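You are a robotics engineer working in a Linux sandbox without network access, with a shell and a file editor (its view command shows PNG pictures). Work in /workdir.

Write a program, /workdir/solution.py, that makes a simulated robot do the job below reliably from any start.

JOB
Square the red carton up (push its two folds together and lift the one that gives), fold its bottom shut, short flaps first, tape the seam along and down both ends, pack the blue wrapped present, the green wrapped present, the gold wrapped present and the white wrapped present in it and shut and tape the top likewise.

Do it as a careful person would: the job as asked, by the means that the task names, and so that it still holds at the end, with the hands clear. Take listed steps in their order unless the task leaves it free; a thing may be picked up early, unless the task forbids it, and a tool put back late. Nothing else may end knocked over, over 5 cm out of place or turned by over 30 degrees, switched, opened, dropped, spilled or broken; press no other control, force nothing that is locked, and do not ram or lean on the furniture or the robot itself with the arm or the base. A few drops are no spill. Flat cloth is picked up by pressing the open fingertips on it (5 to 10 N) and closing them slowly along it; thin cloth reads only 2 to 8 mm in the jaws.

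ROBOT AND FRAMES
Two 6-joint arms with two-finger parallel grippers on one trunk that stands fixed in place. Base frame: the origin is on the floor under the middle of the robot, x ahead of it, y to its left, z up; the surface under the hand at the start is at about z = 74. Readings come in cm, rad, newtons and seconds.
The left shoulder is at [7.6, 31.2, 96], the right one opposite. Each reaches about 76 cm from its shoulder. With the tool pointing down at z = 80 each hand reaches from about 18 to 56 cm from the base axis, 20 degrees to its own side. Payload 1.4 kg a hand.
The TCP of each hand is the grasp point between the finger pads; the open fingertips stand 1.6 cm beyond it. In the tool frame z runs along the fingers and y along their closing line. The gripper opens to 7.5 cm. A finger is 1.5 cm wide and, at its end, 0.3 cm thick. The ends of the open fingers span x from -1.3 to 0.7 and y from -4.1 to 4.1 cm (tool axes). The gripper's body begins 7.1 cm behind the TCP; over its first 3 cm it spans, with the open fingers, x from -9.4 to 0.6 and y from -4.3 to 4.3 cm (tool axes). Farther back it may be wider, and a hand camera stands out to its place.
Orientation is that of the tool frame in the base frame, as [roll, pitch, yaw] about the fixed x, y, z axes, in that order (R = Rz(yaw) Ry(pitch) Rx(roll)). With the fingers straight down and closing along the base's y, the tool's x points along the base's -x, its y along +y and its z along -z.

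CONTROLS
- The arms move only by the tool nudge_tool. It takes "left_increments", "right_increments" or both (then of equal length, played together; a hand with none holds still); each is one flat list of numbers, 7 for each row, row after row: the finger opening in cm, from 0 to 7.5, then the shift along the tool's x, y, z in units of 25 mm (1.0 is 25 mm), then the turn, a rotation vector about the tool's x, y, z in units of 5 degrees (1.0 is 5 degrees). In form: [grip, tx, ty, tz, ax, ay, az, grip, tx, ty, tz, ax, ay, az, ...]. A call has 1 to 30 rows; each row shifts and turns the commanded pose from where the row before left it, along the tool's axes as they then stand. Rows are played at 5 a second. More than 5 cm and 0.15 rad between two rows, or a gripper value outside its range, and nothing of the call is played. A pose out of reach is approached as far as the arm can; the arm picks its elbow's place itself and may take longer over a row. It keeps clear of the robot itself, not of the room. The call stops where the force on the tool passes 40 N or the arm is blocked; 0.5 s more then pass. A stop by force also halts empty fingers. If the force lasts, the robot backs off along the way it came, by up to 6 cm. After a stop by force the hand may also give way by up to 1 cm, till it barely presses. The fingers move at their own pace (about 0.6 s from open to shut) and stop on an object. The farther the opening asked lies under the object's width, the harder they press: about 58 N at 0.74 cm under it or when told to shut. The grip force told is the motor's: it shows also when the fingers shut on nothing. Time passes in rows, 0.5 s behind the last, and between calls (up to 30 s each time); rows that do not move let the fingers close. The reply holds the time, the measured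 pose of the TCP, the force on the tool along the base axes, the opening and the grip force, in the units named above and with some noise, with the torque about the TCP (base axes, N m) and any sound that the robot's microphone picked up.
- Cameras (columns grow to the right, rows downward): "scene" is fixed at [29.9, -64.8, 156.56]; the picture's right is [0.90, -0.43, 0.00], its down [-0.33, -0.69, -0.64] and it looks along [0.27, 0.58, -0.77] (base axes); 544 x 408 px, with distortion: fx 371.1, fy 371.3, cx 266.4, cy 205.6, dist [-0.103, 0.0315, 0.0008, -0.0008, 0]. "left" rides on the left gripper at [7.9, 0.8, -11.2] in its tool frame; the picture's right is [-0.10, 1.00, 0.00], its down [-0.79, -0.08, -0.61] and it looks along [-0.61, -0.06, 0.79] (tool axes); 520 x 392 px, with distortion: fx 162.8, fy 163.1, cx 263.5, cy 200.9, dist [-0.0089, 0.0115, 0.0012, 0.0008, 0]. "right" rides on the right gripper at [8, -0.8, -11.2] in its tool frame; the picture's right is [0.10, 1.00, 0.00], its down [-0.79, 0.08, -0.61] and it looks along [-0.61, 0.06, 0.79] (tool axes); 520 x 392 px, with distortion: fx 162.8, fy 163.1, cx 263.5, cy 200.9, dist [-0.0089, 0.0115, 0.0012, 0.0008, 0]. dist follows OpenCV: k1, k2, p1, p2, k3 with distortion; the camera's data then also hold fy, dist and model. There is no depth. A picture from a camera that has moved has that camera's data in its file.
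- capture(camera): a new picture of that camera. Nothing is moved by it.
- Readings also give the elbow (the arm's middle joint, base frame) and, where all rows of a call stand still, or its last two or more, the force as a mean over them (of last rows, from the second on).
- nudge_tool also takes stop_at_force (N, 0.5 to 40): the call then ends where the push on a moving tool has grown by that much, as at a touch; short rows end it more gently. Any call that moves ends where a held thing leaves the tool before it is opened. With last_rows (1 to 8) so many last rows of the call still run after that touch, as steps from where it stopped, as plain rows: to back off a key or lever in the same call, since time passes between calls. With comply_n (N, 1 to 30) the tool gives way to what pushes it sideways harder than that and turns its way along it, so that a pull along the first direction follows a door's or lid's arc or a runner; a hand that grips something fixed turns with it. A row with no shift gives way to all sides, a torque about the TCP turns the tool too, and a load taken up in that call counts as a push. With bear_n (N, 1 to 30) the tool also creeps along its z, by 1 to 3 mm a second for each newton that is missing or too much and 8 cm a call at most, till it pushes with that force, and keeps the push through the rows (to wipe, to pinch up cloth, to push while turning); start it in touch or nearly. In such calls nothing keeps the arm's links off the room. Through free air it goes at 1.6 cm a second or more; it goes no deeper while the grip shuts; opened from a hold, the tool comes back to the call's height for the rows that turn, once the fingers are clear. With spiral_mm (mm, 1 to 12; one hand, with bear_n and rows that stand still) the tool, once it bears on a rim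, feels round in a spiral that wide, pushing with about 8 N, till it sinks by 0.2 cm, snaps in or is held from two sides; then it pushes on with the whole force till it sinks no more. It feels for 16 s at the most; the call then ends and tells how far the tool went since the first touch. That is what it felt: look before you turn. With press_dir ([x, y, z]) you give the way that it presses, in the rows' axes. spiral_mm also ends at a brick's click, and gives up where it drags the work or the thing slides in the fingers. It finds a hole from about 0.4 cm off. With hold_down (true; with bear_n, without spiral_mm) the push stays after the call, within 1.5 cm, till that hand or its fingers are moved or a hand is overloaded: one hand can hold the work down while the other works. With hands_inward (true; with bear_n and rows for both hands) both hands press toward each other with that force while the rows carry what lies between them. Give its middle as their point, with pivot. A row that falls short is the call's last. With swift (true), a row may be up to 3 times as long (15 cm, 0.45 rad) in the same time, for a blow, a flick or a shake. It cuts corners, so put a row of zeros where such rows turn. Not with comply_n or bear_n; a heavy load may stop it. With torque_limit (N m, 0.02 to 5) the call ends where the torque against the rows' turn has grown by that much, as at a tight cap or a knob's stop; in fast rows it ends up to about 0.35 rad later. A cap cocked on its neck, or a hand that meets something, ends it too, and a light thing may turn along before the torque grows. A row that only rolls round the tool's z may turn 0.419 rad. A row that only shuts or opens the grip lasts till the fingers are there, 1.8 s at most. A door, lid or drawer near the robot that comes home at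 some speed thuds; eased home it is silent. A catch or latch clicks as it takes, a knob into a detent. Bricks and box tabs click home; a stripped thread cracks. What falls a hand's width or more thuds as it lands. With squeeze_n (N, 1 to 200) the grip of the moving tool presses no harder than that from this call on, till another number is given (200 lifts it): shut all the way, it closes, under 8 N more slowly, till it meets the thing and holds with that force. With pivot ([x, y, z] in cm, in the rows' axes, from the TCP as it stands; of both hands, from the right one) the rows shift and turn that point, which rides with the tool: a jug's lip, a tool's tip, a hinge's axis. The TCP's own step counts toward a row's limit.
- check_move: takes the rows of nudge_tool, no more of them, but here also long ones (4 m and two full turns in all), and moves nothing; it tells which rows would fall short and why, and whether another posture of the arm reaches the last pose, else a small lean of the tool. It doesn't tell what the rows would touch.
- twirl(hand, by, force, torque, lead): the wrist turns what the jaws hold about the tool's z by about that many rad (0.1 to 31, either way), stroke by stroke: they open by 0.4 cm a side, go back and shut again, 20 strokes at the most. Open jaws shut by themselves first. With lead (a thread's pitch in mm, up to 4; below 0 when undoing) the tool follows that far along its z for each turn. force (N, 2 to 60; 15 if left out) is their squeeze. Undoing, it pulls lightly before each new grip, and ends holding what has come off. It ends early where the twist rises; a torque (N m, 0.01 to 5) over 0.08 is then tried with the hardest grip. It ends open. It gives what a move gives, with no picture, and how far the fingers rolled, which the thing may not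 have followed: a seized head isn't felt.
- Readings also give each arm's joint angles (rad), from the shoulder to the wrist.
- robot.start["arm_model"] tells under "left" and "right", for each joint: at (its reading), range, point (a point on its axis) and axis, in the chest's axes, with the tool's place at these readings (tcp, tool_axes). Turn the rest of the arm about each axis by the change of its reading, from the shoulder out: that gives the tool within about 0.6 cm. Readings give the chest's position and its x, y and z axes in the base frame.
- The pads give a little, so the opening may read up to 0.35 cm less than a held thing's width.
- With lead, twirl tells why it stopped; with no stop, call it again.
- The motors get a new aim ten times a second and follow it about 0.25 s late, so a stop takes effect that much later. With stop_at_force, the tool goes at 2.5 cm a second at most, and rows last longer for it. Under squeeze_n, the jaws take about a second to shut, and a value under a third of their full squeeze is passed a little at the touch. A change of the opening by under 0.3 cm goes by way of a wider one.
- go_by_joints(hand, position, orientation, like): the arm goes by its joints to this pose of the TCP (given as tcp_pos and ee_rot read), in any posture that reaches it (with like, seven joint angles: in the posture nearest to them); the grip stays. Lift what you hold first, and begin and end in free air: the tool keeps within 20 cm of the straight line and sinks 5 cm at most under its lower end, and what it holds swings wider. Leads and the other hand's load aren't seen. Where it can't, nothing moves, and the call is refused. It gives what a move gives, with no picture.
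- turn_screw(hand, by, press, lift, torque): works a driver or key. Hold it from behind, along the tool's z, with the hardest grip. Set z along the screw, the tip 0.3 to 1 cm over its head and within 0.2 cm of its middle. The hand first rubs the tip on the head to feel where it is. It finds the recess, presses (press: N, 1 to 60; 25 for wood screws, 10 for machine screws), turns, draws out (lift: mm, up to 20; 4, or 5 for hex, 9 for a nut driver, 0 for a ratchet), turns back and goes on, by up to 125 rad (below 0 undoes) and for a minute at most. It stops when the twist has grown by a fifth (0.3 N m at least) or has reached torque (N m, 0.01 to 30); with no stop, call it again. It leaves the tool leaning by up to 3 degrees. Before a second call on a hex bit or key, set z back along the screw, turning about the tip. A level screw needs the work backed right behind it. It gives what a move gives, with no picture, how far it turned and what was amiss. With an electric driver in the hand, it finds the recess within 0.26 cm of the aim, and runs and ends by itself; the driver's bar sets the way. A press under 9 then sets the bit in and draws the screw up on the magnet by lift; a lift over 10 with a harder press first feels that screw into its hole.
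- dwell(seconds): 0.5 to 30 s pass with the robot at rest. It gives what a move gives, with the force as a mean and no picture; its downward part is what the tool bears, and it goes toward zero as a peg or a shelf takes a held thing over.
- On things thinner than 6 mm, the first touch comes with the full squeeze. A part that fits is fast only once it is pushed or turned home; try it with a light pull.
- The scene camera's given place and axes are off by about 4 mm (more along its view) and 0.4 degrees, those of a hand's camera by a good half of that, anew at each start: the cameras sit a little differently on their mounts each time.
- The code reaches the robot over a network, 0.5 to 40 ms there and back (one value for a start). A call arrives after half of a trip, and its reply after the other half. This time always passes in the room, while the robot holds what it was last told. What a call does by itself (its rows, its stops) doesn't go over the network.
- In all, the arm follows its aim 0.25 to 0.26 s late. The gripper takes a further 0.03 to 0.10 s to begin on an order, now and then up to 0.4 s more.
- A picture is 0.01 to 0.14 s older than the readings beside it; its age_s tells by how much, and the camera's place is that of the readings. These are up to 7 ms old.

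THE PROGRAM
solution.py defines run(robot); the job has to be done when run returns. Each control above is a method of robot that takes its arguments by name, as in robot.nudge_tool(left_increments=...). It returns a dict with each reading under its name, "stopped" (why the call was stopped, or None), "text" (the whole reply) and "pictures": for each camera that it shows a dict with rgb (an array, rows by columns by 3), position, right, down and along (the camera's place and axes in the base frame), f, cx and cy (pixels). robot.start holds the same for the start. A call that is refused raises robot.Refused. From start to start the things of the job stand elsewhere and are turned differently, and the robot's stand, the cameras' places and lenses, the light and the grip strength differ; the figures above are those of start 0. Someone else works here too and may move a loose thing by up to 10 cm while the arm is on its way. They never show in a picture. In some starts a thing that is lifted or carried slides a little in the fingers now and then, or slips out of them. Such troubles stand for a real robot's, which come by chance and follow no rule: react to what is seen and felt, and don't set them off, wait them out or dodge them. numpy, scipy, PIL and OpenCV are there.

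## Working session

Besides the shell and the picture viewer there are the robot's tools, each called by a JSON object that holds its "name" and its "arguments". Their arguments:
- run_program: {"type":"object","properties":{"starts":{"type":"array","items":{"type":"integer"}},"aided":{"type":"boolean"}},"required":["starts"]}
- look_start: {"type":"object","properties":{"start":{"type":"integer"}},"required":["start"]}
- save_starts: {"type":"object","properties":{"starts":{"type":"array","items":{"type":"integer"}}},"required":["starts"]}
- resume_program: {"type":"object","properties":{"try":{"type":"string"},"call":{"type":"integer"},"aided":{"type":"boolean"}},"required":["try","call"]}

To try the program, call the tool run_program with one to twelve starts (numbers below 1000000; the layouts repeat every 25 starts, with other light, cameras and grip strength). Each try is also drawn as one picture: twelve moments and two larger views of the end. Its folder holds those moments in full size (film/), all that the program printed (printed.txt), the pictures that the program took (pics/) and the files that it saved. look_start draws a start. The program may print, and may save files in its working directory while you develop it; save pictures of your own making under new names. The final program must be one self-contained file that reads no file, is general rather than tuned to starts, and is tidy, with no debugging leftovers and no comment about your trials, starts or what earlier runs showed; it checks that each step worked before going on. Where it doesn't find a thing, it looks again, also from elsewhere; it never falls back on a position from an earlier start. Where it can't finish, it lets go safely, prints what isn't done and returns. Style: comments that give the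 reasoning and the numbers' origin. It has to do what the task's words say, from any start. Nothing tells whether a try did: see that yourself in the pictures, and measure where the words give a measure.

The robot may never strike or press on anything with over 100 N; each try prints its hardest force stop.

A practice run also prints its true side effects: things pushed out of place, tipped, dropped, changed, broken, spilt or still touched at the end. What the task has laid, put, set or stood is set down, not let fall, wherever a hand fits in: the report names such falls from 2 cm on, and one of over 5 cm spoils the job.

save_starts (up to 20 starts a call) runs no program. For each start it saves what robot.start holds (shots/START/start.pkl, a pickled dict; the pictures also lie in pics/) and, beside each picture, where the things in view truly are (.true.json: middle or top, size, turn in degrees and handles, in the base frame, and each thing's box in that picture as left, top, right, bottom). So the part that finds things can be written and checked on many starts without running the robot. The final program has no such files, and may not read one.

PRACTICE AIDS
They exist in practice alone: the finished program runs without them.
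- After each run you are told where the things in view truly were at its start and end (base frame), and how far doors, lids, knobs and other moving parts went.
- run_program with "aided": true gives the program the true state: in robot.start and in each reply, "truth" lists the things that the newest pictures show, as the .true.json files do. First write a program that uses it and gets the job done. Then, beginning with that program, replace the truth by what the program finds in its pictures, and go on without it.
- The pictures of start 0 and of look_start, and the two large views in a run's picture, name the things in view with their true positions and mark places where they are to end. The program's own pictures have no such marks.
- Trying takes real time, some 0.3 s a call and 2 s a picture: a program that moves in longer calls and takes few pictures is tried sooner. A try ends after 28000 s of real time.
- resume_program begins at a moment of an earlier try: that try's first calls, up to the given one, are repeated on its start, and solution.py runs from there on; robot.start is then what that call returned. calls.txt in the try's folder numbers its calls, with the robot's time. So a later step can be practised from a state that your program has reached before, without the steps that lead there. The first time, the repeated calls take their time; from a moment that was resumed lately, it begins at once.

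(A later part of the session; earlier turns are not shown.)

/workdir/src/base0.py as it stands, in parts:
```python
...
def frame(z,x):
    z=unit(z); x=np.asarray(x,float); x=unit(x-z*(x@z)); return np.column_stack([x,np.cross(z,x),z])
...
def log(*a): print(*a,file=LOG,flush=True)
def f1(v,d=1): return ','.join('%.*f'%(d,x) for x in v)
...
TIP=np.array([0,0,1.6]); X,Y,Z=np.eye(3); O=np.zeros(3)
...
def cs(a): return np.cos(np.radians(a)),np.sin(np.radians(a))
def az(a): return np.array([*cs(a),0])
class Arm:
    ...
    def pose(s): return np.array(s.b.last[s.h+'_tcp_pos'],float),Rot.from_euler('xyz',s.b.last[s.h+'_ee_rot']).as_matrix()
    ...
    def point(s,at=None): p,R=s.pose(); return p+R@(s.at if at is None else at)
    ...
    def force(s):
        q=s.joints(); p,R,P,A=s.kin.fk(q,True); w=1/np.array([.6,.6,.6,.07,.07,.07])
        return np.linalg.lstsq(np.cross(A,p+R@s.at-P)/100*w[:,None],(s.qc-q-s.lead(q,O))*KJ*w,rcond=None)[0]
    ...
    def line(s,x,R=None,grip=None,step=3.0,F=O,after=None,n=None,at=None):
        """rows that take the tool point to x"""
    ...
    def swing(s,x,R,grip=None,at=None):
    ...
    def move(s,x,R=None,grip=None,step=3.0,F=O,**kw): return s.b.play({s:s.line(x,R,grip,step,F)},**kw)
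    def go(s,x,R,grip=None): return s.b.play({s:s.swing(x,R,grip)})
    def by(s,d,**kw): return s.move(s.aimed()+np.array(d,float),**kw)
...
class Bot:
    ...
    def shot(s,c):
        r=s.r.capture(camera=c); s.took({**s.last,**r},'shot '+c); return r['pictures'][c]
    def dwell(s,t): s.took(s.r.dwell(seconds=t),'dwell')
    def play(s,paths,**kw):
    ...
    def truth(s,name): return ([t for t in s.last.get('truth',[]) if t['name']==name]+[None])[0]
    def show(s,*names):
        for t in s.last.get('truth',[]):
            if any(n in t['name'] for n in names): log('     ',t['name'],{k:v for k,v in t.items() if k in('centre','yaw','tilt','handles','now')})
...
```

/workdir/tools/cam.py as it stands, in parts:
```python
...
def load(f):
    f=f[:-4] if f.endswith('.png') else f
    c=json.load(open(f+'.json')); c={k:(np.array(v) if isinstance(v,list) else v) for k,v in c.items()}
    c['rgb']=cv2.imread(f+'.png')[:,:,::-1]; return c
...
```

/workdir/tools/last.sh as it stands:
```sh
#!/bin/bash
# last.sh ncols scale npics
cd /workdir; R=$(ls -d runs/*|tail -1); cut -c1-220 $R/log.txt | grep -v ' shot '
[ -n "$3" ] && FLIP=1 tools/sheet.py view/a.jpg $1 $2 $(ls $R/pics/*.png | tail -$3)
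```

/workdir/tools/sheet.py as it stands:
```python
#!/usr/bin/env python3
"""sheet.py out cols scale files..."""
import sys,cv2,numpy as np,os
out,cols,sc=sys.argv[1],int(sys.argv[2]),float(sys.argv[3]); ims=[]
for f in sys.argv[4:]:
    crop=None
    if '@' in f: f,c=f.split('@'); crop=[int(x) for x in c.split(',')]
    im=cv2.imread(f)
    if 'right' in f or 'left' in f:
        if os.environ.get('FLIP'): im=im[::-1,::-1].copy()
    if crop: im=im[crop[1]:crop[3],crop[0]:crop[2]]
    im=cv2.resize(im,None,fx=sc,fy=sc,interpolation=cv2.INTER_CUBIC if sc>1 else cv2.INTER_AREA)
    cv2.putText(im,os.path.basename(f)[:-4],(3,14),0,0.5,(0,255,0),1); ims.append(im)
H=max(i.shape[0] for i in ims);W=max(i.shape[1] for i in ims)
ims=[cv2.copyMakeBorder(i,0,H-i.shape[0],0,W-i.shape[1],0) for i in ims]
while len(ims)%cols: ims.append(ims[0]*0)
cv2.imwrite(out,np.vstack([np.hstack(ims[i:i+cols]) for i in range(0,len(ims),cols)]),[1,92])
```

```bash
cd /workdir; tools/last.sh 3 1 6
```

```text
1 r 40.0,-40.0,92.2 e 0.0,0.0,0.2 -0,-0,0 F 0.1,-0.1,-0.8 g7.5
3 r 43.4,-58.5,85.8 e 0.1,0.3,0.2 0,0,0 F 0.6,-0.3,-0.4 g5.5
4 r 45.2,-58.5,76.8 e -0.1,-0.0,0.2 0,0,0 F 1.4,-0.2,-1.6 g5.5
5 r 45.3,-58.7,76.9 e 0.1,-0.3,0.3 -1,-0,0 F 0.7,0.1,-1.0 g2.2
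      blue tape gun {'centre': [51.7, -55.0, 76.9], 'yaw': 10.0, 'tilt': 1, 'handles': [[42.8, -58.3, 76.9]]}
7 r 66.8,-58.1,91.3 e 0.4,-0.2,-0.2 -0,-0,0 F -2.1,-0.1,1.0 g2.2
      blue tape gun {'centre': [52.0, -55.1, 91.1], 'yaw': 11.0, 'tilt': 2, 'handles': [[43.1, -58.5, 91.2]]}
8 r 59.9,-30.3,89.7 e -0.1,-0.3,-0.3 0,1,-1 F 0.3,0.1,0.2 g2.2
      blue tape gun {'centre': [52.5, -30.9, 102.0], 'yaw': -1.0, 'tilt': 89, 'handles': [[44.4, -30.9, 107.1]]}
9 l 53.7,-14.8,81.6 e 0.2,0.0,0.4 0,-0,0 F 0.4,-1.5,-0.7 g7.5
11 r 59.9,-30.1,78.2 e -0.1,-0.1,0.2 0,1,-0 F 2.0,1.0,-1.4 g2.2
12 r 60.4,-30.3,77.2 e 0.4,-0.3,0.7 -0,-1,-0 F 1.6,1.1,-1.5 g2.2
13 r 60.2,-30.6,76.6 e 0.2,-0.6,0.1 -1,0,-1 F 0.5,0.7,-7.3 g2.2
15 r 59.4,-30.5,76.6 e 0.4,-0.5,0.1 -1,-0,-0 F -0.5,0.1,-6.6 g2.2
    B None lw2 rw2
16 r 57.5,-30.4,76.6 e 0.5,-0.4,0.1 -0,-0,-0 F -0.9,-0.2,-6.2 g2.2
    B None lw2 rw2
17 r 54.4,-30.2,76.5 e 0.4,-0.2,0.0 -1,-0,-0 F -0.7,-0.3,-6.0 g2.2
    B None lw2 rw2
18 r 51.2,-30.3,76.4 e 0.2,-0.3,-0.1 -0,0,-0 F -0.7,-0.2,-6.2 g2.2
    B None lw2 rw2
19 r 48.1,-30.4,76.3 e 0.1,-0.4,-0.2 -1,1,-0 F -0.4,-0.1,-6.1 g2.2
    B None lw2 rw2
22 r 48.2,-29.6,76.9 e 0.2,0.4,0.4 1,-0,0 F 0.0,-0.4,-0.1 g2.2
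23 r 47.7,-29.5,78.3 e -0.3,0.5,-0.2 1,1,0 F -0.5,-1.1,0.7 g2.2
24 r 47.6,-29.3,80.3 e -0.4,0.7,-0.2 1,1,0 F -1.0,-1.4,1.2 g2.2
      blue tape gun {'centre': [40.3, -30.1, 93.1], 'yaw': 2.0, 'tilt': 91, 'handles': [[32.1, -30.3, 98.0]]}
    B None lw2 rw2
```

View /workdir/view/a.jpg

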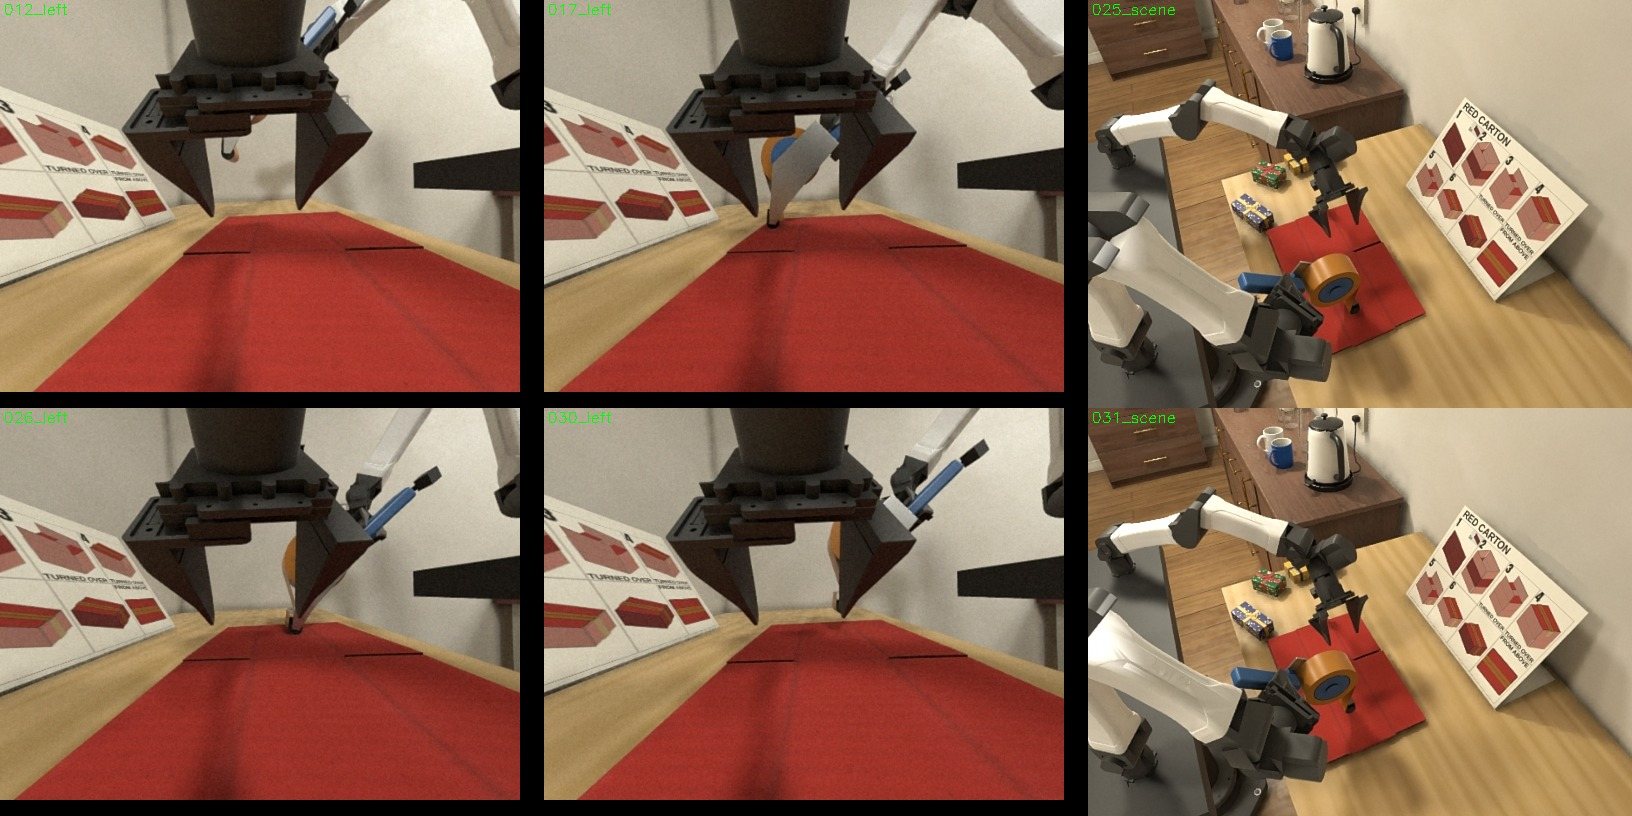

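```bash
cd /workdir; R=runs/013_start22/pics; FLIP=1 tools/sheet.py view/a.jpg 3 5 $R/017_left.png@180,130,290,250 $R/026_left.png@250,130,360,250 $R/031_scene.png@190,220,300,340; ls runs/00[2-7]*/pics | tr '\n' ' ' | sed 's/[0-9_a-z]*\.json //g'
```

```text
runs/002_start1/pics: 000_left.png 000_right.png 000_scene.png  runs/004_start0/pics: 000_left.png 000_right.png 000_scene.png 002_right.png 004_right.png 010_left.png 011_scene.png  runs/005_start0/pics: 000_left.png 000_right.png 000_scene.png 002_right.png 004_right.png 007_right.png 009_right.png 011_right.png 014_right.png 017_right.png 020_right.png 022_right.png  runs/006_start0/pics: 000_left.png 000_right.png 000_scene.png 002_right.png 005_right.png 008_right.png 012_scene.png 015_left.png 018_left.png 020_left.png 024_left.png 026_left.png 028_left.png  runs/007_start0/pics: 000_left.png 000_right.png 000_scene.png 004_left.png 005_right.png 006_scene.png 011_right.png 016_scene.png 020_scene.png 023_scene.png 033_scene.png 
```

View /workdir/view/a.jpg

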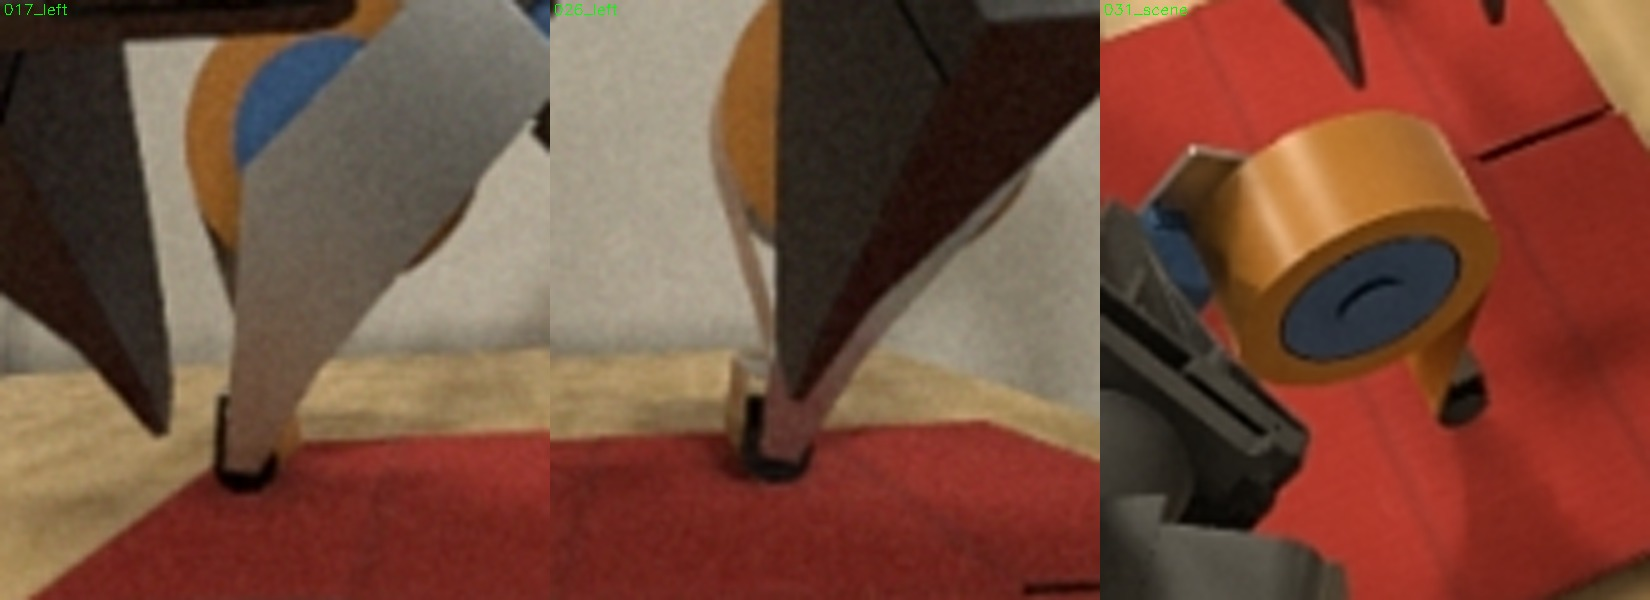

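```bash
cd /workdir; cat > src/e1.py <<'E'
def run(robot):
    b=Bot(robot); L,R=b.L,b.R; QUIET[0]=True
    R.go([40,-40,92],frame([.3,0,-1],-X)); b.shot('right')
    g=b.truth('blue tape gun'); u=az(g['yaw']); H=np.array(g['handles'][0]); G=np.column_stack([u,np.cross(Z,u),Z])
    cb,sb=cs(45); Rt=frame(-Z*cb+u*sb,-u); P=H+2.5*u-.3*Z
    R.at=O; R.go(P+9*Z-2*u,Rt,5.5); R.move(P,step=1); R.by(O,grip=0); b.shot('right')
    p,Rm=R.pose(); Gt=Rm.T@G; o=Rm.T@(H-p)
    R.at=o+Gt@[23.4,-3.3,0]; R.load=(4.4,o+Gt@[10,0,0]); R.by(15*Z)
    def att(gam,head=0):
        c,s=cs(gam); f=az(head); u=f*c-Z*s; v=f*s+Z*c
        return np.column_stack([u,v,np.cross(u,v)])@Gt.T
    for gam,y,F,x0,x1 in ((45,-9.5,8,54,45),(45,-24,16,58,48),(20,-34,10,62,52)):
        QUIET[0]=True
        R.go([x0,y,86],att(gam,0))
        R.move([x0,y,78],step=2); R.move([x0,y,76.2],step=.5)
        QUIET[0]=False
        R.move([x0,y,76.2],F=[0,0,-F],step=.5); b.dwell(1)
        for x in (x0-2,x1):
            R.move([x,y,76.2],F=[0,0,-F],step=.5)
        R.by(O,step=.5); R.by(2*Z,step=.5); b.shot('scene'); b.show('gun','tape'); R.by(6*Z,step=1); b.shot('scene')
E
cat src/base0.py src/e1.py > solution.py
```

```text
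(no output)
```

{"name": "run_program", "arguments": {"starts": [22], "aided": true}}

```text
start 22: the program ran to its end; ended at 69 s after 43 calls; force stops 0; side effects: gift gun is still touched; picture: runs/014_start22/film.png
truly, at the start (base frame, cm): red carton middle [49.8, -12.5, 74.2], turned -90.0 degrees; wrapped present middle [35.1, 5.3, 75.9], turned 116.0 degrees; red carton inside top [45.3, -12.5, 82.3], turned -90.0 degrees; wrapped present middle [43.5, 18.0, 76.0], turned 130.0 degrees; wrapped present middle [52.7, 20.1, 75.7], turned 98.0 degrees; wrapped present middle [62.0, 18.2, 76.0], turned -156.0 degrees; red carton front bottom flap middle [40.7, -12.5, 74.2], turned to 0.0 degrees (shut 90.0, open 0.0); red carton left bottom flap middle [41.1, -9.5, 74.8], turned to 0.0 degrees (shut 90.0, open 0.0); red carton back bottom flap middle [40.7, -28.5, 75.1], turned to 0.0 degrees (shut 90.0, open 0.0); red carton right bottom flap middle [41.1, -31.5, 74.5], turned to -0.0 degrees (shut 90.0, open 0.0); red carton left wall middle [49.8, -9.5, 74.8], turned to 2.0 degrees (shut 90.0, open 0.0); red carton back wall middle [49.8, -28.5, 75.1], turned to 178.0 degrees (shut 90.0, open 0.0); red carton right wall middle [49.8, -31.5, 74.5], turned to 2.0 degrees (shut 90.0, open 0.0); red carton left top flap middle [58.5, -9.5, 74.8], turned to 0.0 degrees (shut 90.0, open 0.0); red carton front top flap middle [58.9, -12.5, 74.2], turned to 0.0 degrees (shut 90.0, open 0.0); red carton back top flap middle [58.9, -28.5, 75.1], turned to 0.0 degrees (shut 90.0, open 0.0)
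truly, at the end (base frame, cm): red carton middle [49.8, -12.5, 74.2], turned -90.0 degrees; wrapped present middle [35.1, 5.3, 75.9], turned 116.0 degrees; red carton inside top [45.3, -12.5, 82.3], turned -90.0 degrees; wrapped present middle [43.5, 18.0, 76.0], turned 130.0 degrees; wrapped present middle [52.7, 20.1, 75.7], turned 98.0 degrees; wrapped present middle [62.0, 18.2, 76.0], turned -156.0 degrees; blue tape gun middle [40.9, -34.1, 93.5], turned 2.0 degrees; red carton back bottom flap middle [40.7, -28.5, 75.1], turned to 0.0 degrees (shut 90.0, open 0.0); red carton right bottom flap middle [41.0, -31.5, 74.5], turned to -0.0 degrees (shut 90.0, open 0.0); red carton back wall middle [49.8, -28.5, 75.1], turned to 178.0 degrees (shut 90.0, open 0.0); red carton right wall middle [49.8, -31.5, 74.5], turned to 2.0 degrees (shut 90.0, open 0.0); red carton front bottom flap middle [40.7, -12.5, 74.2], turned to 0.0 degrees (shut 90.0, open 0.0); red carton left bottom flap middle [41.0, -9.5, 74.8], turned to 0.0 degrees (shut 90.0, open 0.0); red carton back top flap middle [58.9, -28.5, 75.1], turned to 0.3 degrees (shut 90.0, open 0.0); red carton left wall middle [49.8, -9.5, 74.8], turned to 2.0 degrees (shut 90.0, open 0.0); red carton front top flap middle [58.9, -12.5, 74.2], turned to 0.1 degrees (shut 90.0, open 0.0)
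truly, parts that move: red carton front bottom flap turns from 90 (shut) to 0 (open) degrees: 0 at the start, 0 to 0 on the way, 0 at the end; red carton left bottom flap turns from 90 (shut) to 0 (open) degrees: 0 at the start, 0 to 0 on the way, 0 at the end; red carton back bottom flap turns from 90 (shut) to 0 (open) degrees: 0 at the start, 0 to 0 on the way, 0 at the end; red carton right bottom flap turns from 90 (shut) to 0 (open) degrees: -0 at the start, -0 to -0 on the way, -0 at the end; red carton left wall turns from 90 (shut) to 0 (open) degrees: 2 at the start, 2 to 2 on the way, 2 at the end; red carton back wall turns from 90 (shut) to 0 (open) degrees: 178 at the start, 178 to 178 on the way, 178 at the end; red carton right wall turns from 90 (shut) to 0 (open) degrees: 2 at the start, 2 to 2 on the way, 2 at the end; red carton left top flap turns from 90 (shut) to 0 (open) degrees: 0 at the start, 0 to 0 on the way, 0 at the end
```

```bash
cd /workdir; tools/last.sh 3 1 6
```

```text
11 r 54.8,-9.5,77.1 e 0.8,-0.0,0.9 0,-1,-0 F 0.7,0.6,-9.1 g2.2
13 r 53.1,-9.5,77.2 e 1.1,0.0,1.0 0,-2,0 F -1.2,-0.8,-7.3 g2.2
14 r 46.2,-9.4,77.2 e 1.2,0.1,1.0 0,-2,0 F -2.0,-1.5,-6.2 g2.2
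15 r 46.4,-9.3,77.7 e 1.4,0.2,1.5 0,-2,0 F -0.6,-0.4,-0.2 g2.2
16 r 44.9,-9.5,78.1 e -0.1,-0.0,-0.1 0,1,-0 F -0.1,-0.4,0.5 g2.2
      blue tape gun {'centre': [38.6, -10.6, 90.5], 'yaw': 0.0, 'tilt': 89, 'handles': [[30.9, -10.6, 96.2]]}
18 r 45.0,-9.4,84.0 e 0.0,0.1,-0.2 0,1,-0 F -1.4,-1.3,1.6 g2.2
23 r 57.9,-24.6,75.9 e -0.1,-0.6,-0.3 -1,1,-1 F 1.0,0.8,-16.6 g2.2
25 r 56.0,-24.6,75.4 e -0.0,-0.6,-0.8 -1,1,-1 F -1.1,-0.4,-14.2 g2.3
26 r 48.3,-25.1,75.4 e 0.3,-1.1,-0.8 -2,1,-1 F -2.9,-1.3,-12.0 g2.3
27 r 48.8,-23.9,77.1 e 0.8,0.1,0.9 0,-2,1 F 0.5,0.3,-1.3 g2.2
28 r 47.8,-23.4,78.2 e -0.2,0.6,0.0 1,1,0 F -0.9,-1.4,1.2 g2.2
      blue tape gun {'centre': [41.4, -24.3, 91.2], 'yaw': 3.0, 'tilt': 92, 'handles': [[33.8, -24.5, 96.9]]}
30 r 47.8,-23.6,83.9 e -0.2,0.4,-0.3 1,1,-0 F -1.8,-1.6,2.1 g2.2
35 r 62.2,-34.5,75.9 e 0.2,-0.5,-0.3 -0,1,-1 F -1.3,-0.2,-9.0 g2.2
37 r 60.3,-34.7,75.7 e 0.3,-0.7,-0.5 -1,1,-1 F -1.2,-0.2,-8.9 g2.2
38 r 51.8,-34.3,75.1 e -0.2,-0.3,-1.1 -1,2,-0 F -2.8,-0.7,-7.5 g2.2
39 r 52.0,-33.4,76.5 e 0.0,0.6,0.3 1,0,0 F -2.7,-2.1,1.1 g2.2
40 r 52.0,-33.5,78.2 e -0.0,0.5,-0.0 2,1,-0 F -4.2,-2.3,2.0 g2.2
      blue tape gun {'centre': [41.0, -34.2, 87.6], 'yaw': 1.0, 'tilt': 93, 'handles': [[31.7, -34.2, 89.4]]}
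42 r 51.9,-33.3,84.1 e -0.1,0.7,-0.1 2,1,0 F -2.6,-2.4,1.2 g2.2
```

View /workdir/view/a.jpg

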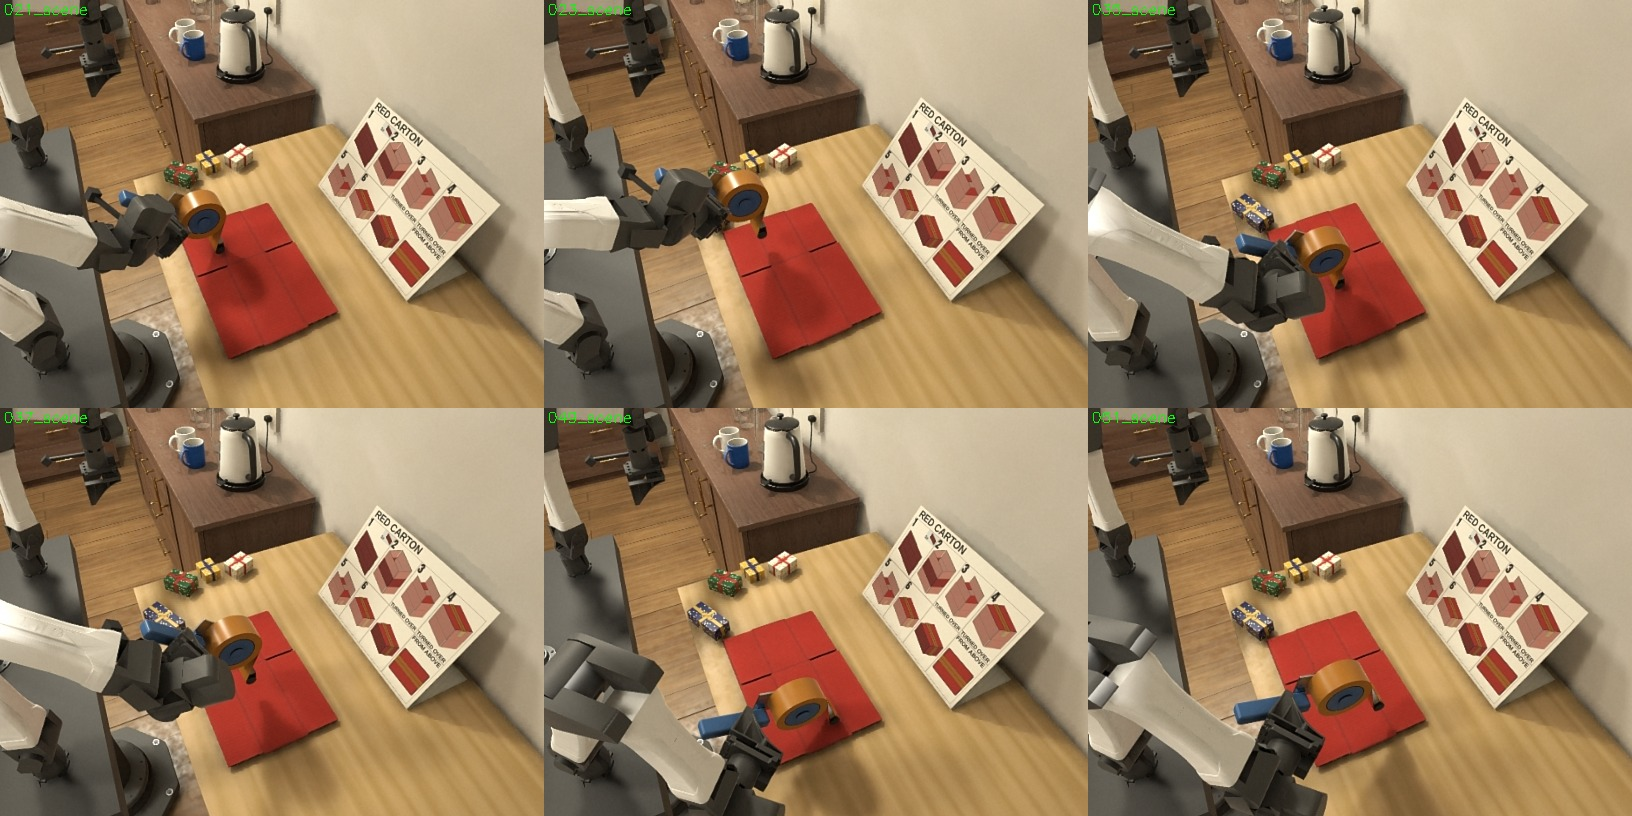

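```bash
cd /workdir; cat runs/011_start21/log.txt | cut -c1-160 | tail -32; tail -3 runs/011_start21/calls.txt; sed -n '/^def run/,$p' runs/010_start21/solution.py; sed -n '/^def run/,$p' runs/011_start21/solution.py; ls runs/011_start21/pics/*.png | tail -3; FLIP=1 tools/sheet.py view/a.jpg 3 1 $(ls runs/011_start21/pics/*.png | tail -3)
```

```text
    B ('41.3,-8.6,74.2', -85.0, 0) bw170.3 lw9.7
38 15 1.3,-12.9,-2.8 | -1.0,12.2,0.5 41.3,-8.6,74.2 -85.0 0 13.6
39 20 1.1,-10.9,-2.6 | -0.6,10.9,-0.3 41.3,-8.7,74.2 -85.0 0 19.4
40 25 1.1,-9.3,-2.8 | -0.5,9.1,-0.3 41.4,-8.7,74.2 -84.0 0 23.8
41 30 1.0,-8.4,-2.8 | -0.4,8.3,-0.5 41.4,-8.7,74.2 -84.0 0 29.3
42 40 1.1,-7.8,-3.5 | -0.4,7.4,-1.4 41.5,-8.7,74.2 -84.0 0 41.3
43 shot scene
44 50 1.2,-7.5,-4.2 | -0.5,5.9,-2.0 41.5,-8.8,74.2 -84.0 0 53.2
45 60 0.9,-5.9,-3.9 | -0.5,4.2,-1.7 41.5,-8.8,74.2 -84.0 0 64.2
46 70 0.9,-6.0,-3.9 | -0.2,3.0,-1.2 41.4,-9.0,74.2 -84.0 0 76.2
47 80 0.1,-3.4,-1.0 | 0.1,1.4,-0.6 41.4,-9.2,74.2 -85.0 0 86.6
48 90 0.1,-3.4,-1.0 | -0.0,0.7,-0.1 41.3,-9.3,74.3 -85.0 1 96.4
49 shot scene
50 100 0.1,-2.7,-1.1 | 0.0,2.0,-0.2 40.6,-9.5,74.2 -88.0 0 104.5
51 110 0.1,-2.7,-1.1 | -0.0,4.1,-0.1 40.0,-12.5,75.5 -92.0 2 125.6
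52 100 -0.1,-0.9,-1.2 | -0.2,0.3,1.3 40.3,-10.4,74.2 -90.0 0 108.5
53 90 -0.1,-0.7,-1.0 | -0.0,0.2,0.2 40.3,-9.9,74.2 -89.0 0 97.7
54 shot scene
55 80 -0.1,-0.7,-1.0 | 0.1,0.2,-0.8 40.3,-9.9,74.2 -89.0 0 88.4
56 70 -0.1,-0.7,-1.0 | 0.2,0.5,-2.1 40.3,-9.9,74.2 -89.0 0 79.3
57 60 -0.1,-0.7,-1.0 | 0.7,1.5,-3.6 40.3,-9.9,74.2 -89.0 0 69.0
58 off -0.1,-0.7,-1.0 | -0.1,-0.4,-0.2 40.3,-9.9,74.2 -89.0 0 59.9
59 off -0.1,-0.7,-1.0 | -0.2,-0.4,-0.2 40.3,-9.9,74.2 -89.0 0 59.5
60 shot scene
58 61.3 s nudge_tool
59 62.0 s nudge_tool
60 62.0 s capture
def run(robot):
    b=Bot(robot); QUIET[0]=True
    for hl,hr in [(.35,.9),(0,.9),(.35,0),(.2,.7),(.55,1.1),(0,0)]:
        T=b.truth('red carton')[0]
        c=np.array(T['centre'][:2]+[74]); e=np.array([*cs(T['yaw']),0]); t=np.cross(Z,e)
        F1=c-11*e; H=c+11*e; F2=c+27*e
        RL=frame(e*.7-Z+0.1*t,-t); RR=frame(-e*.7-Z+0.25*t,-t)
        gl=max(0,hl/.57-.2); gr=max(0,hr/.57-.2)
        aL=TIP+[0,-gl/2-.1,0]; aR=TIP+[0,gr/2+.1,0]
        A=F1+hl*Z-RL@aL; B=F2+hr*Z-RR@aR
        b.play({'left':b.swing('left',A-1.0*e+3*Z,RL,gl),'right':b.swing('right',B+1.0*e+3*Z,RR,gr)})
        b.both((A-e-.7*Z,RL),(B+e-.7*Z,RR))
        zl=b.pose('left')[0][2]-A[2]; zr=b.pose('right')[0][2]-B[2]; log('--',hl,hr,'table %.2f %.2f'%(zl,zr))
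        A=A+zl*Z; B=B+zr*Z
        for P,up in [(3,-.3),(8,-.3),(8,2),(12,2),(16,2),(3,-.3)]:
            b.both(b.loaded('left',A,RL,P*e-1*Z),b.loaded('right',B+up*Z,RR,-P*e))
            T=b.truth('red carton')[0]; W=b.truth('red carton left wall')[0]
            log(b.n,P,up,f1(b.pose('left')[0]-A),f1(b.force('left'),0),'|',f1(b.pose('right')[0]-B),f1(b.force('right'),0),T['tilt'],W['now'])
        b.both((A-1.5*e,RL),(B+1.5*e,RR)); b.both((A-1.5*e+3*Z,RL),(B+1.5*e+3*Z,RR))
def run(robot):
    b=Bot(robot); b.restore('010_start21',37); QUIET[0]=True
    T=b.box()['carton']
    c=np.array(T['centre'][:2]+[74]); e=np.array([*cs(T['yaw']),0]); t=np.cross(Z,e)
    F1=c-11*e; H=c+11*e+.35*Z
    A,RL=b.pose('left'); B,RR=b.pose('right')
    def arc(a,r=16): return H+r*(cs(a)[0]*e+cs(a)[1]*Z)
    off=B-arc(9.7)
    def st(tag):
        T=b.truth('red carton')[0]; W=b.truth('red carton left wall')[0]
        log(b.n,tag,f1(b.force('left')),'|',f1(b.force('right')),f1(T['centre']),T['yaw'],T['tilt'],W['now'])
    for a,P in [(15,12),(20,10),(25,8),(30,7),(40,6),(50,5),(60,4),(70,4),(80,3),(90,3),(100,2),(110,2),(100,0),(90,0),(80,0),(70,0),(60,0)]:
        b.both(b.loaded('left',A-.1*Z,RL,P*e-2*Z),b.loaded('right',arc(a,15.7)+off,RR,-P*e),step=1); st(a)
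        if a in (40,90): b.shot('scene')
    b.by('right',3*e+1*Z); st('off'); b.by('right',0*e); st('off')
    b.shot('scene')
runs/011_start21/pics/059_scene.png
runs/011_start21/pics/064_scene.png
runs/011_start21/pics/071_scene.png
```

View /workdir/view/a.jpg

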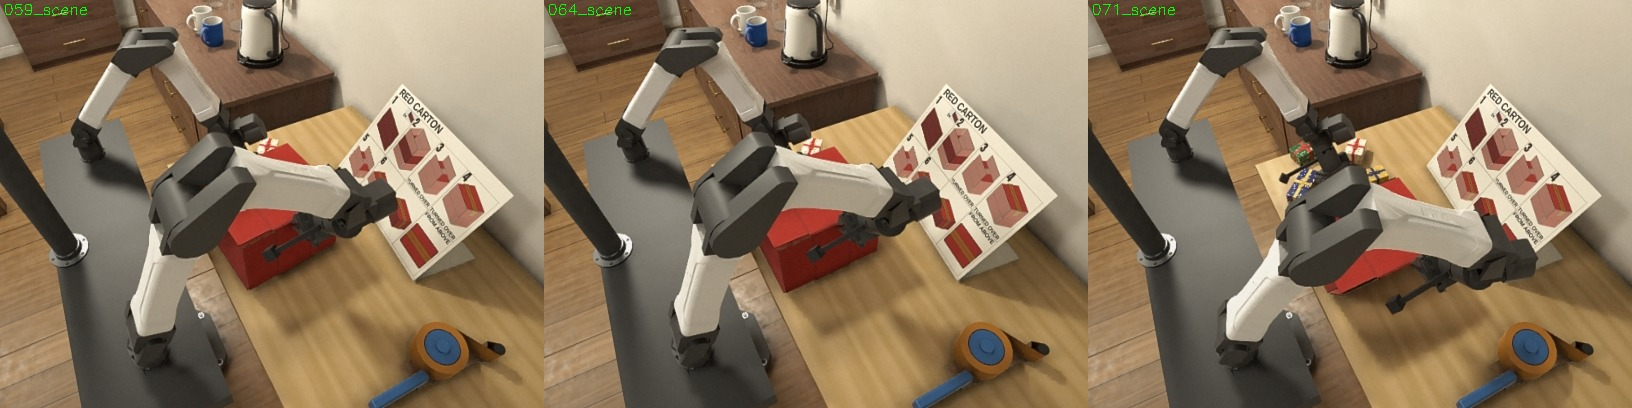

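```bash
cd /workdir; cat > src/e1.py <<'E'
def run(robot):
    b=Bot(robot); L,R=b.L,b.R; QUIET[0]=True
    for tl,gl,tr,gr in [(40,0,40,.4),(40,0,40,.7),(40,0,40,1.0),(40,0,40,1.3),(40,0,30,1.0),(40,0,30,1.5),(30,0,40,.7),(30,0,30,.5)]:
        b.shot('scene'); T=b.truth('red carton')
        c=np.array(T['centre'][:2]+[74]); e=az(T['yaw']); t=np.cross(Z,e)
        F1=c-11*e-4*t; F2=c+27*e-4*t
        RL=frame(e*np.tan(np.radians(tl))-Z+0.15*t,-t); RR=frame(-e*np.tan(np.radians(tr))-Z+0.15*t,-t)
        L.at=TIP+[0,np.sign(RL[2,1])*-(gl/2+.3),0]; R.at=TIP+[0,np.sign(RR[2,1])*-(gr/2+.3),0]
        A=F1-.6*cs(tl)[0]*e; B=F2+(.6+gr)*cs(tr)[0]*e
        b.play({L:L.swing(A-1.2*e+3*Z,RL,gl),R:R.swing(B+1.2*e+3*Z,RR,gr)})
        b.play({L:L.line(A-1.2*e,F=-2*Z,step=.6),R:R.line(B+1.2*e,F=-2*Z,step=.6)})
        A[2]=L.point()[2]; B[2]=R.point()[2]; s='%s tab %.2f %.2f:'%((tl,gl,tr,gr),A[2]-74,B[2]-74)
        for P,up in [(3,0),(7,0),(7,2.5),(10,2.5),(13,2.5),(16,2.5),(19,2.5),(22,2.5)]:
            ok=b.play({L:L.line(A,F=P*e-3*Z,step=.6),R:R.line(B+up*Z,F=-P*e-(0 if up else 1.5)*Z,step=.6)})
            T=b.truth('red carton'); W=b.truth('red carton left wall')['now']
            s+='\n    %d %d L %s R %s Fr %s tilt %s th %.1f'%(b.n,P,f1([(L.point()-A)@e,(L.point()-A)[2]]),f1([(R.point()-B)@e,(R.point()-B)[2]]),f1([R.force()@e,R.force()[2]],0),T and T['tilt'],W)
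            if W>5 or not ok or (R.point()-B-L.point()+A)@e<-2: break
        l=s.split('\n'); log('\n'.join([l[0],l[2]]+l[3:][-2:]))
        b.play({L:L.line(A,F=2*e-2*Z,step=1),R:R.line(B+.5*Z,F=-2*e,step=1)})
        b.play({L:L.line(A-2*e+3*Z,after=L.line(A-2*e)),R:R.line(B+2*e+3*Z,after=R.line(B+2*e+.5*Z))})
E
cat src/base0.py src/e1.py > solution.py
```

```text
(no output)
```

{"name": "run_program", "arguments": {"starts": [21], "aided": true}}

```text
start 21: the program crashed; ended at 5 s after 4 calls; force stops 1, the hardest at 40 N; side effects: none; picture: runs/015_start21/film.png
truly, at the start (base frame, cm): red carton middle [41.6, -10.3, 74.2], turned -83.0 degrees; wrapped present middle [34.5, 11.7, 75.9], turned 43.0 degrees; red carton inside top [37.2, -10.9, 82.3], turned -83.0 degrees; wrapped present middle [40.6, 25.3, 76.0], turned 15.0 degrees; wrapped present middle [54.5, 6.0, 75.7], turned -2.0 degrees; wrapped present middle [54.7, 18.6, 76.0], turned 50.0 degrees; red carton left bottom flap middle [32.5, -8.4, 74.8], turned to 0.0 degrees (shut 90.0, open 0.0); red carton front bottom flap middle [32.5, -11.5, 74.2], turned to 0.0 degrees (shut 90.0, open 0.0); red carton left wall middle [41.2, -7.3, 74.8], turned to 2.0 degrees (shut 90.0, open 0.0); red carton back bottom flap middle [34.5, -27.3, 75.1], turned to 0.0 degrees (shut 90.0, open 0.0); red carton back wall middle [43.6, -26.2, 75.1], turned to 178.0 degrees (shut 90.0, open 0.0); red carton left top flap middle [49.9, -6.3, 74.8], turned to 0.0 degrees (shut 90.0, open 0.0); red carton front top flap middle [50.6, -9.2, 74.2], turned to 0.0 degrees (shut 90.0, open 0.0); red carton back top flap middle [52.6, -25.1, 75.1], turned to 0.0 degrees (shut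 90.0, open 0.0)
truly, at the end (base frame, cm): red carton middle [41.6, -10.3, 74.2], turned -83.0 degrees; wrapped present middle [34.5, 11.7, 75.9], turned 43.0 degrees; red carton inside top [37.2, -10.9, 82.3], turned -83.0 degrees; wrapped present middle [40.6, 25.3, 76.0], turned 15.0 degrees; wrapped present middle [54.5, 6.0, 75.7], turned -2.0 degrees; wrapped present middle [54.7, 18.6, 76.0], turned 50.0 degrees; red carton right wall middle [43.9, -29.2, 74.5], turned to 2.0 degrees (shut 90.0, open 0.0); red carton left wall middle [41.2, -7.3, 74.8], turned to 2.0 degrees (shut 90.0, open 0.0); red carton right bottom flap middle [35.3, -30.3, 74.5], turned to -0.0 degrees (shut 90.0, open 0.0); red carton left bottom flap middle [32.5, -8.4, 74.8], turned to 0.0 degrees (shut 90.0, open 0.0); red carton back wall middle [43.6, -26.2, 75.1], turned to 178.0 degrees (shut 90.0, open 0.0); red carton back bottom flap middle [34.5, -27.3, 75.1], turned to 0.0 degrees (shut 90.0, open 0.0); red carton front bottom flap middle [32.5, -11.5, 74.2], turned to 0.0 degrees (shut 90.0, open 0.0); red carton left top flap middle [49.9, -6.3, 74.8], turned to 0.0 degrees (shut 90.0, open 0.0); red carton back top flap middle [52.6, -25.1, 75.1], turned to 0.0 degrees (shut 90.0, open 0.0); red carton front top flap middle [50.6, -9.2, 74.2], turned to 0.0 degrees (shut 90.0, open 0.0)
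truly, parts that move: red carton left bottom flap turns from 90 (shut) to 0 (open) degrees: 0 at the start, 0 to 0 on the way, 0 at the end; red carton front bottom flap turns from 90 (shut) to 0 (open) degrees: 0 at the start, 0 to 0 on the way, 0 at the end; red carton left wall turns from 90 (shut) to 0 (open) degrees: 2 at the start, 2 to 2 on the way, 2 at the end; red carton back bottom flap turns from 90 (shut) to 0 (open) degrees: 0 at the start, 0 to 0 on the way, 0 at the end; red carton back wall turns from 90 (shut) to 0 (open) degrees: 178 at the start, 178 to 178 on the way, 178 at the end; red carton left top flap turns from 90 (shut) to 0 (open) degrees: 0 at the start, 0 to 0 on the way, 0 at the end; red carton front top flap turns from 90 (shut) to 0 (open) degrees: 0 at the start, 0 to 0 on the way, 0 at the end; red carton back top flap turns from 90 (shut) to 0 (open) degrees: 0 at the start, 0 to 0 on the way, 0 at the end
Traceback (most recent call last):
  File "solution.py", line 158, in run
    l=s.split('\n'); log('\n'.join([l[0],l[2]]+l[3:][-2:]))
                                         ~^^^
IndexError: list index out of range
```

```bash
cd /workdir; tools/last.sh; cat $(ls -d runs/*|tail -1)/printed.txt | tail -5
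```

```text
   !! 4 ['stopped in row 3 (right hand): the force on the tool passed its limit at 40 N (the readings are from after the stop); the commanded pose is now the me']
  File "solution.py", line 158, in run
    l=s.split('\n'); log('\n'.join([l[0],l[2]]+l[3:][-2:]))
                                         ~^^^
IndexError: list index out of range
```

```bash
cd /workdir; python3 - <<'E'
import pickle,numpy as np
np.set_printoptions(precision=2,suppress=True,linewidth=170)
for x in pickle.load(open('runs/015_start21/rec.pkl','rb'))[1:]:
    print(x['n'],x['what'])
    for h in ('left','right'):
        a=x['arms'][h]
        print('  ',h,x[h+'_tcp_pos'],a['p'],x[h+'_wrist_force'],np.array(x[h+'_joint angles'])[[0,1,3,4,5,6]],a['qc'])
print(x['text'][:900])
E
```

```text
2 move
   left [35.81, 2.41, 78.82] [35.81  2.54 78.41] [-3.7, 1.3, 2.4] [ 0.49  0.56  2.18 -0.14  1.1   0.78] [ 0.48  0.57  2.18 -0.15  1.09  0.78]
   right [40.99, -40.17, 78.66] [ 41.06 -40.19  78.54] [7.1, -4.1, -1.9] [-0.49  0.99  1.3   1.19  0.95 -0.68] [-0.49  1.    1.29  1.19  0.94 -0.68]
3 move
   left [35.49, 2.96, 75.42] [35.81  2.54 75.41] [-1.8, -0.1, 5.2] [ 0.48  0.66  2.19 -0.22  1.1   0.78] [ 0.48  0.68  2.19 -0.24  1.11  0.78]
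   right [41.15, -40.39, 75.52] [ 41.06 -40.19  75.54] [-3.3, 3.0, 4.2] [-0.49  1.06  1.3   1.12  0.95 -0.69] [-0.49  1.07  1.3   1.1   0.96 -0.69]
4 move
   left [35.81, 2.11, 75.47] [35.81  2.11 75.47] [1.2, -1.4, -1.1] [ 0.5   0.68  2.16 -0.23  1.1   0.8 ] [ 0.5   0.68  2.16 -0.23  1.1   0.8 ]
   right [40.85, -39.06, 75.55] [ 40.85 -39.06  75.55] [-0.3, -0.3, 0.5] [-0.47  1.04  1.34  1.1   0.93 -0.67] [-0.47  1.04  1.34  1.1   0.93 -0.67]
time_s: 5.5
left_tcp_pos: [35.81, 2.11, 75.47]
left_ee_rot: [-2.45, 0.075, -2.943]
left_wrist_force: [1.2, -1.4, -1.1]
left_wrist_torque: [0.04, -0.01, 0.05]
left_finger_gap: 0.0
left_gripper_force: 43.0
left_joint angles: [0.496, 0.677, 0.0, 2.162, -0.232, 1.101, 0.799]
left_elbow: [22.29, 21.2, 116.6]
right_tcp_pos: [40.85, -39.06, 75.55]
right_ee_rot: [2.43, 0.082, -3.093]
right_wrist_force: [-0.3, -0.3, 0.5]
right_wrist_torque: [0.01, 0.02, -0.01]
right_finger_gap: 0.41
right_gripper_force: 0.2
right_joint angles: [-0.471, 1.045, 0.0, 1.344, 1.096, 0.93, -0.667]
right_elbow: [28.11, -41.29, 109.19]
left joints allow a turn about the tool's z of: [2.967, -1.222]
right joints allow a turn about the tool's z of: [2.793, -1.396]
chest position: [0.01, 0.0, 96.01]
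chest axes: [[1.0, 0.0, 0.0], [0.0, 1.0, 0.0], [0.0, 0.0, 1.0]]
stops so far: 1, the hardest at 40 N
stopped in row 3 (right h
```

View /workdir/runs/015_start21/film.png

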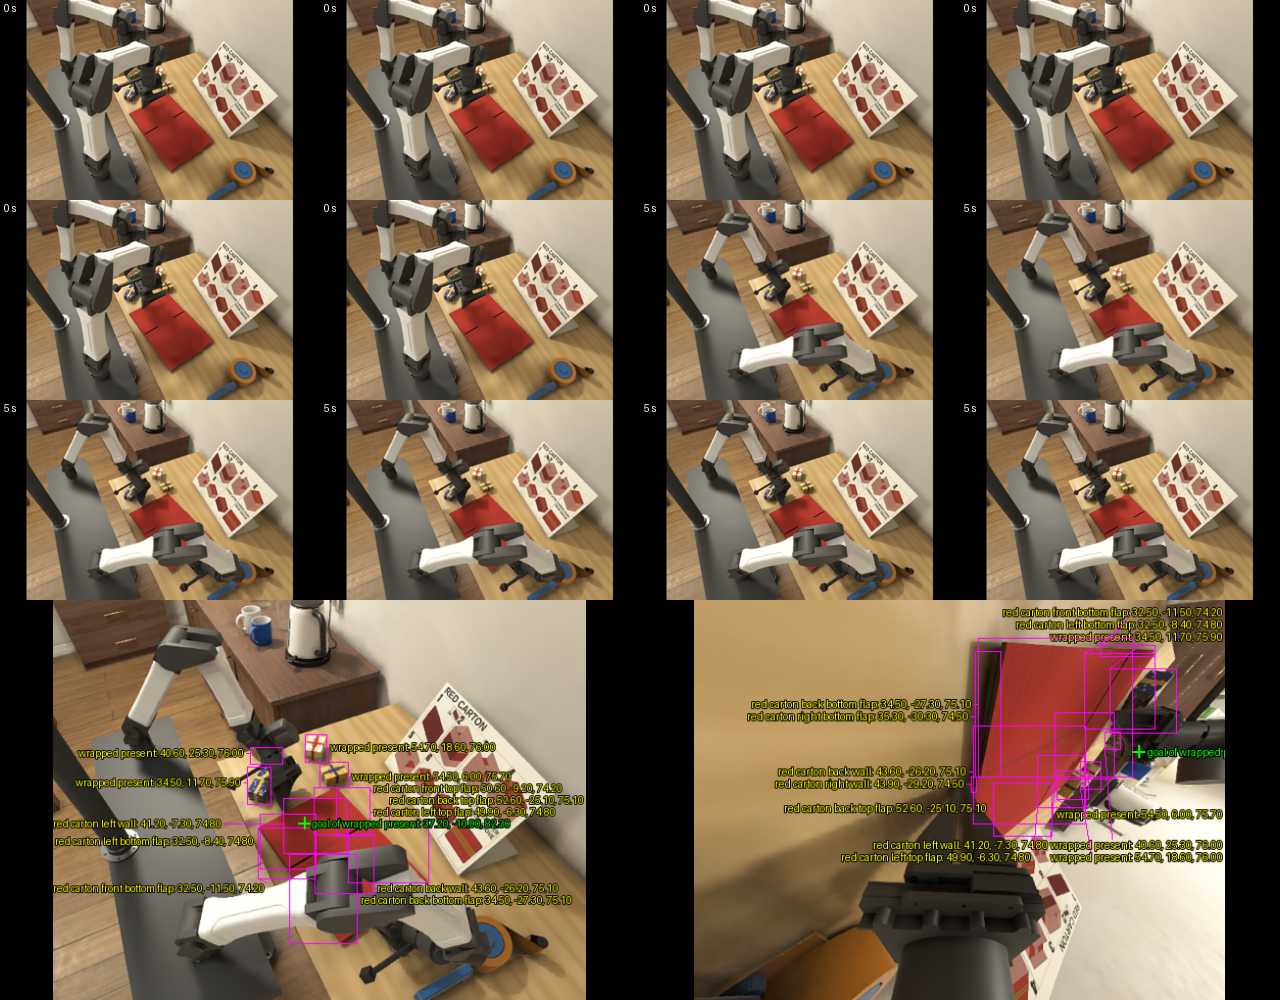

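```bash
cd /workdir; python3 - <<'E'
s=open('src/e1.py').read()
s=s.replace("[(3,0),(7,0)","[(1,0),(7,0)").replace("L.line(A,F=P*e-3*Z,step=.6),R:R.line(B+up*Z,F=-P*e-(0 if up else 1.5)*Z,step=.6)","L.line(A,F=P*e-(3 if P>1 else 1)*Z,step=.5 if P>1 else .15),R:R.line(B+up*Z,F=-P*e-(0 if up else 1)*Z,step=.5 if P>1 else .15)").replace("[l[0],l[2]]+l[3:][-2:]","[l[0]]+l[2:3]+l[3:][-2:]")
open('src/e1.py','w').write(s)
E
cat src/base0.py src/e1.py > solution.py
```

```text
(no output)
```

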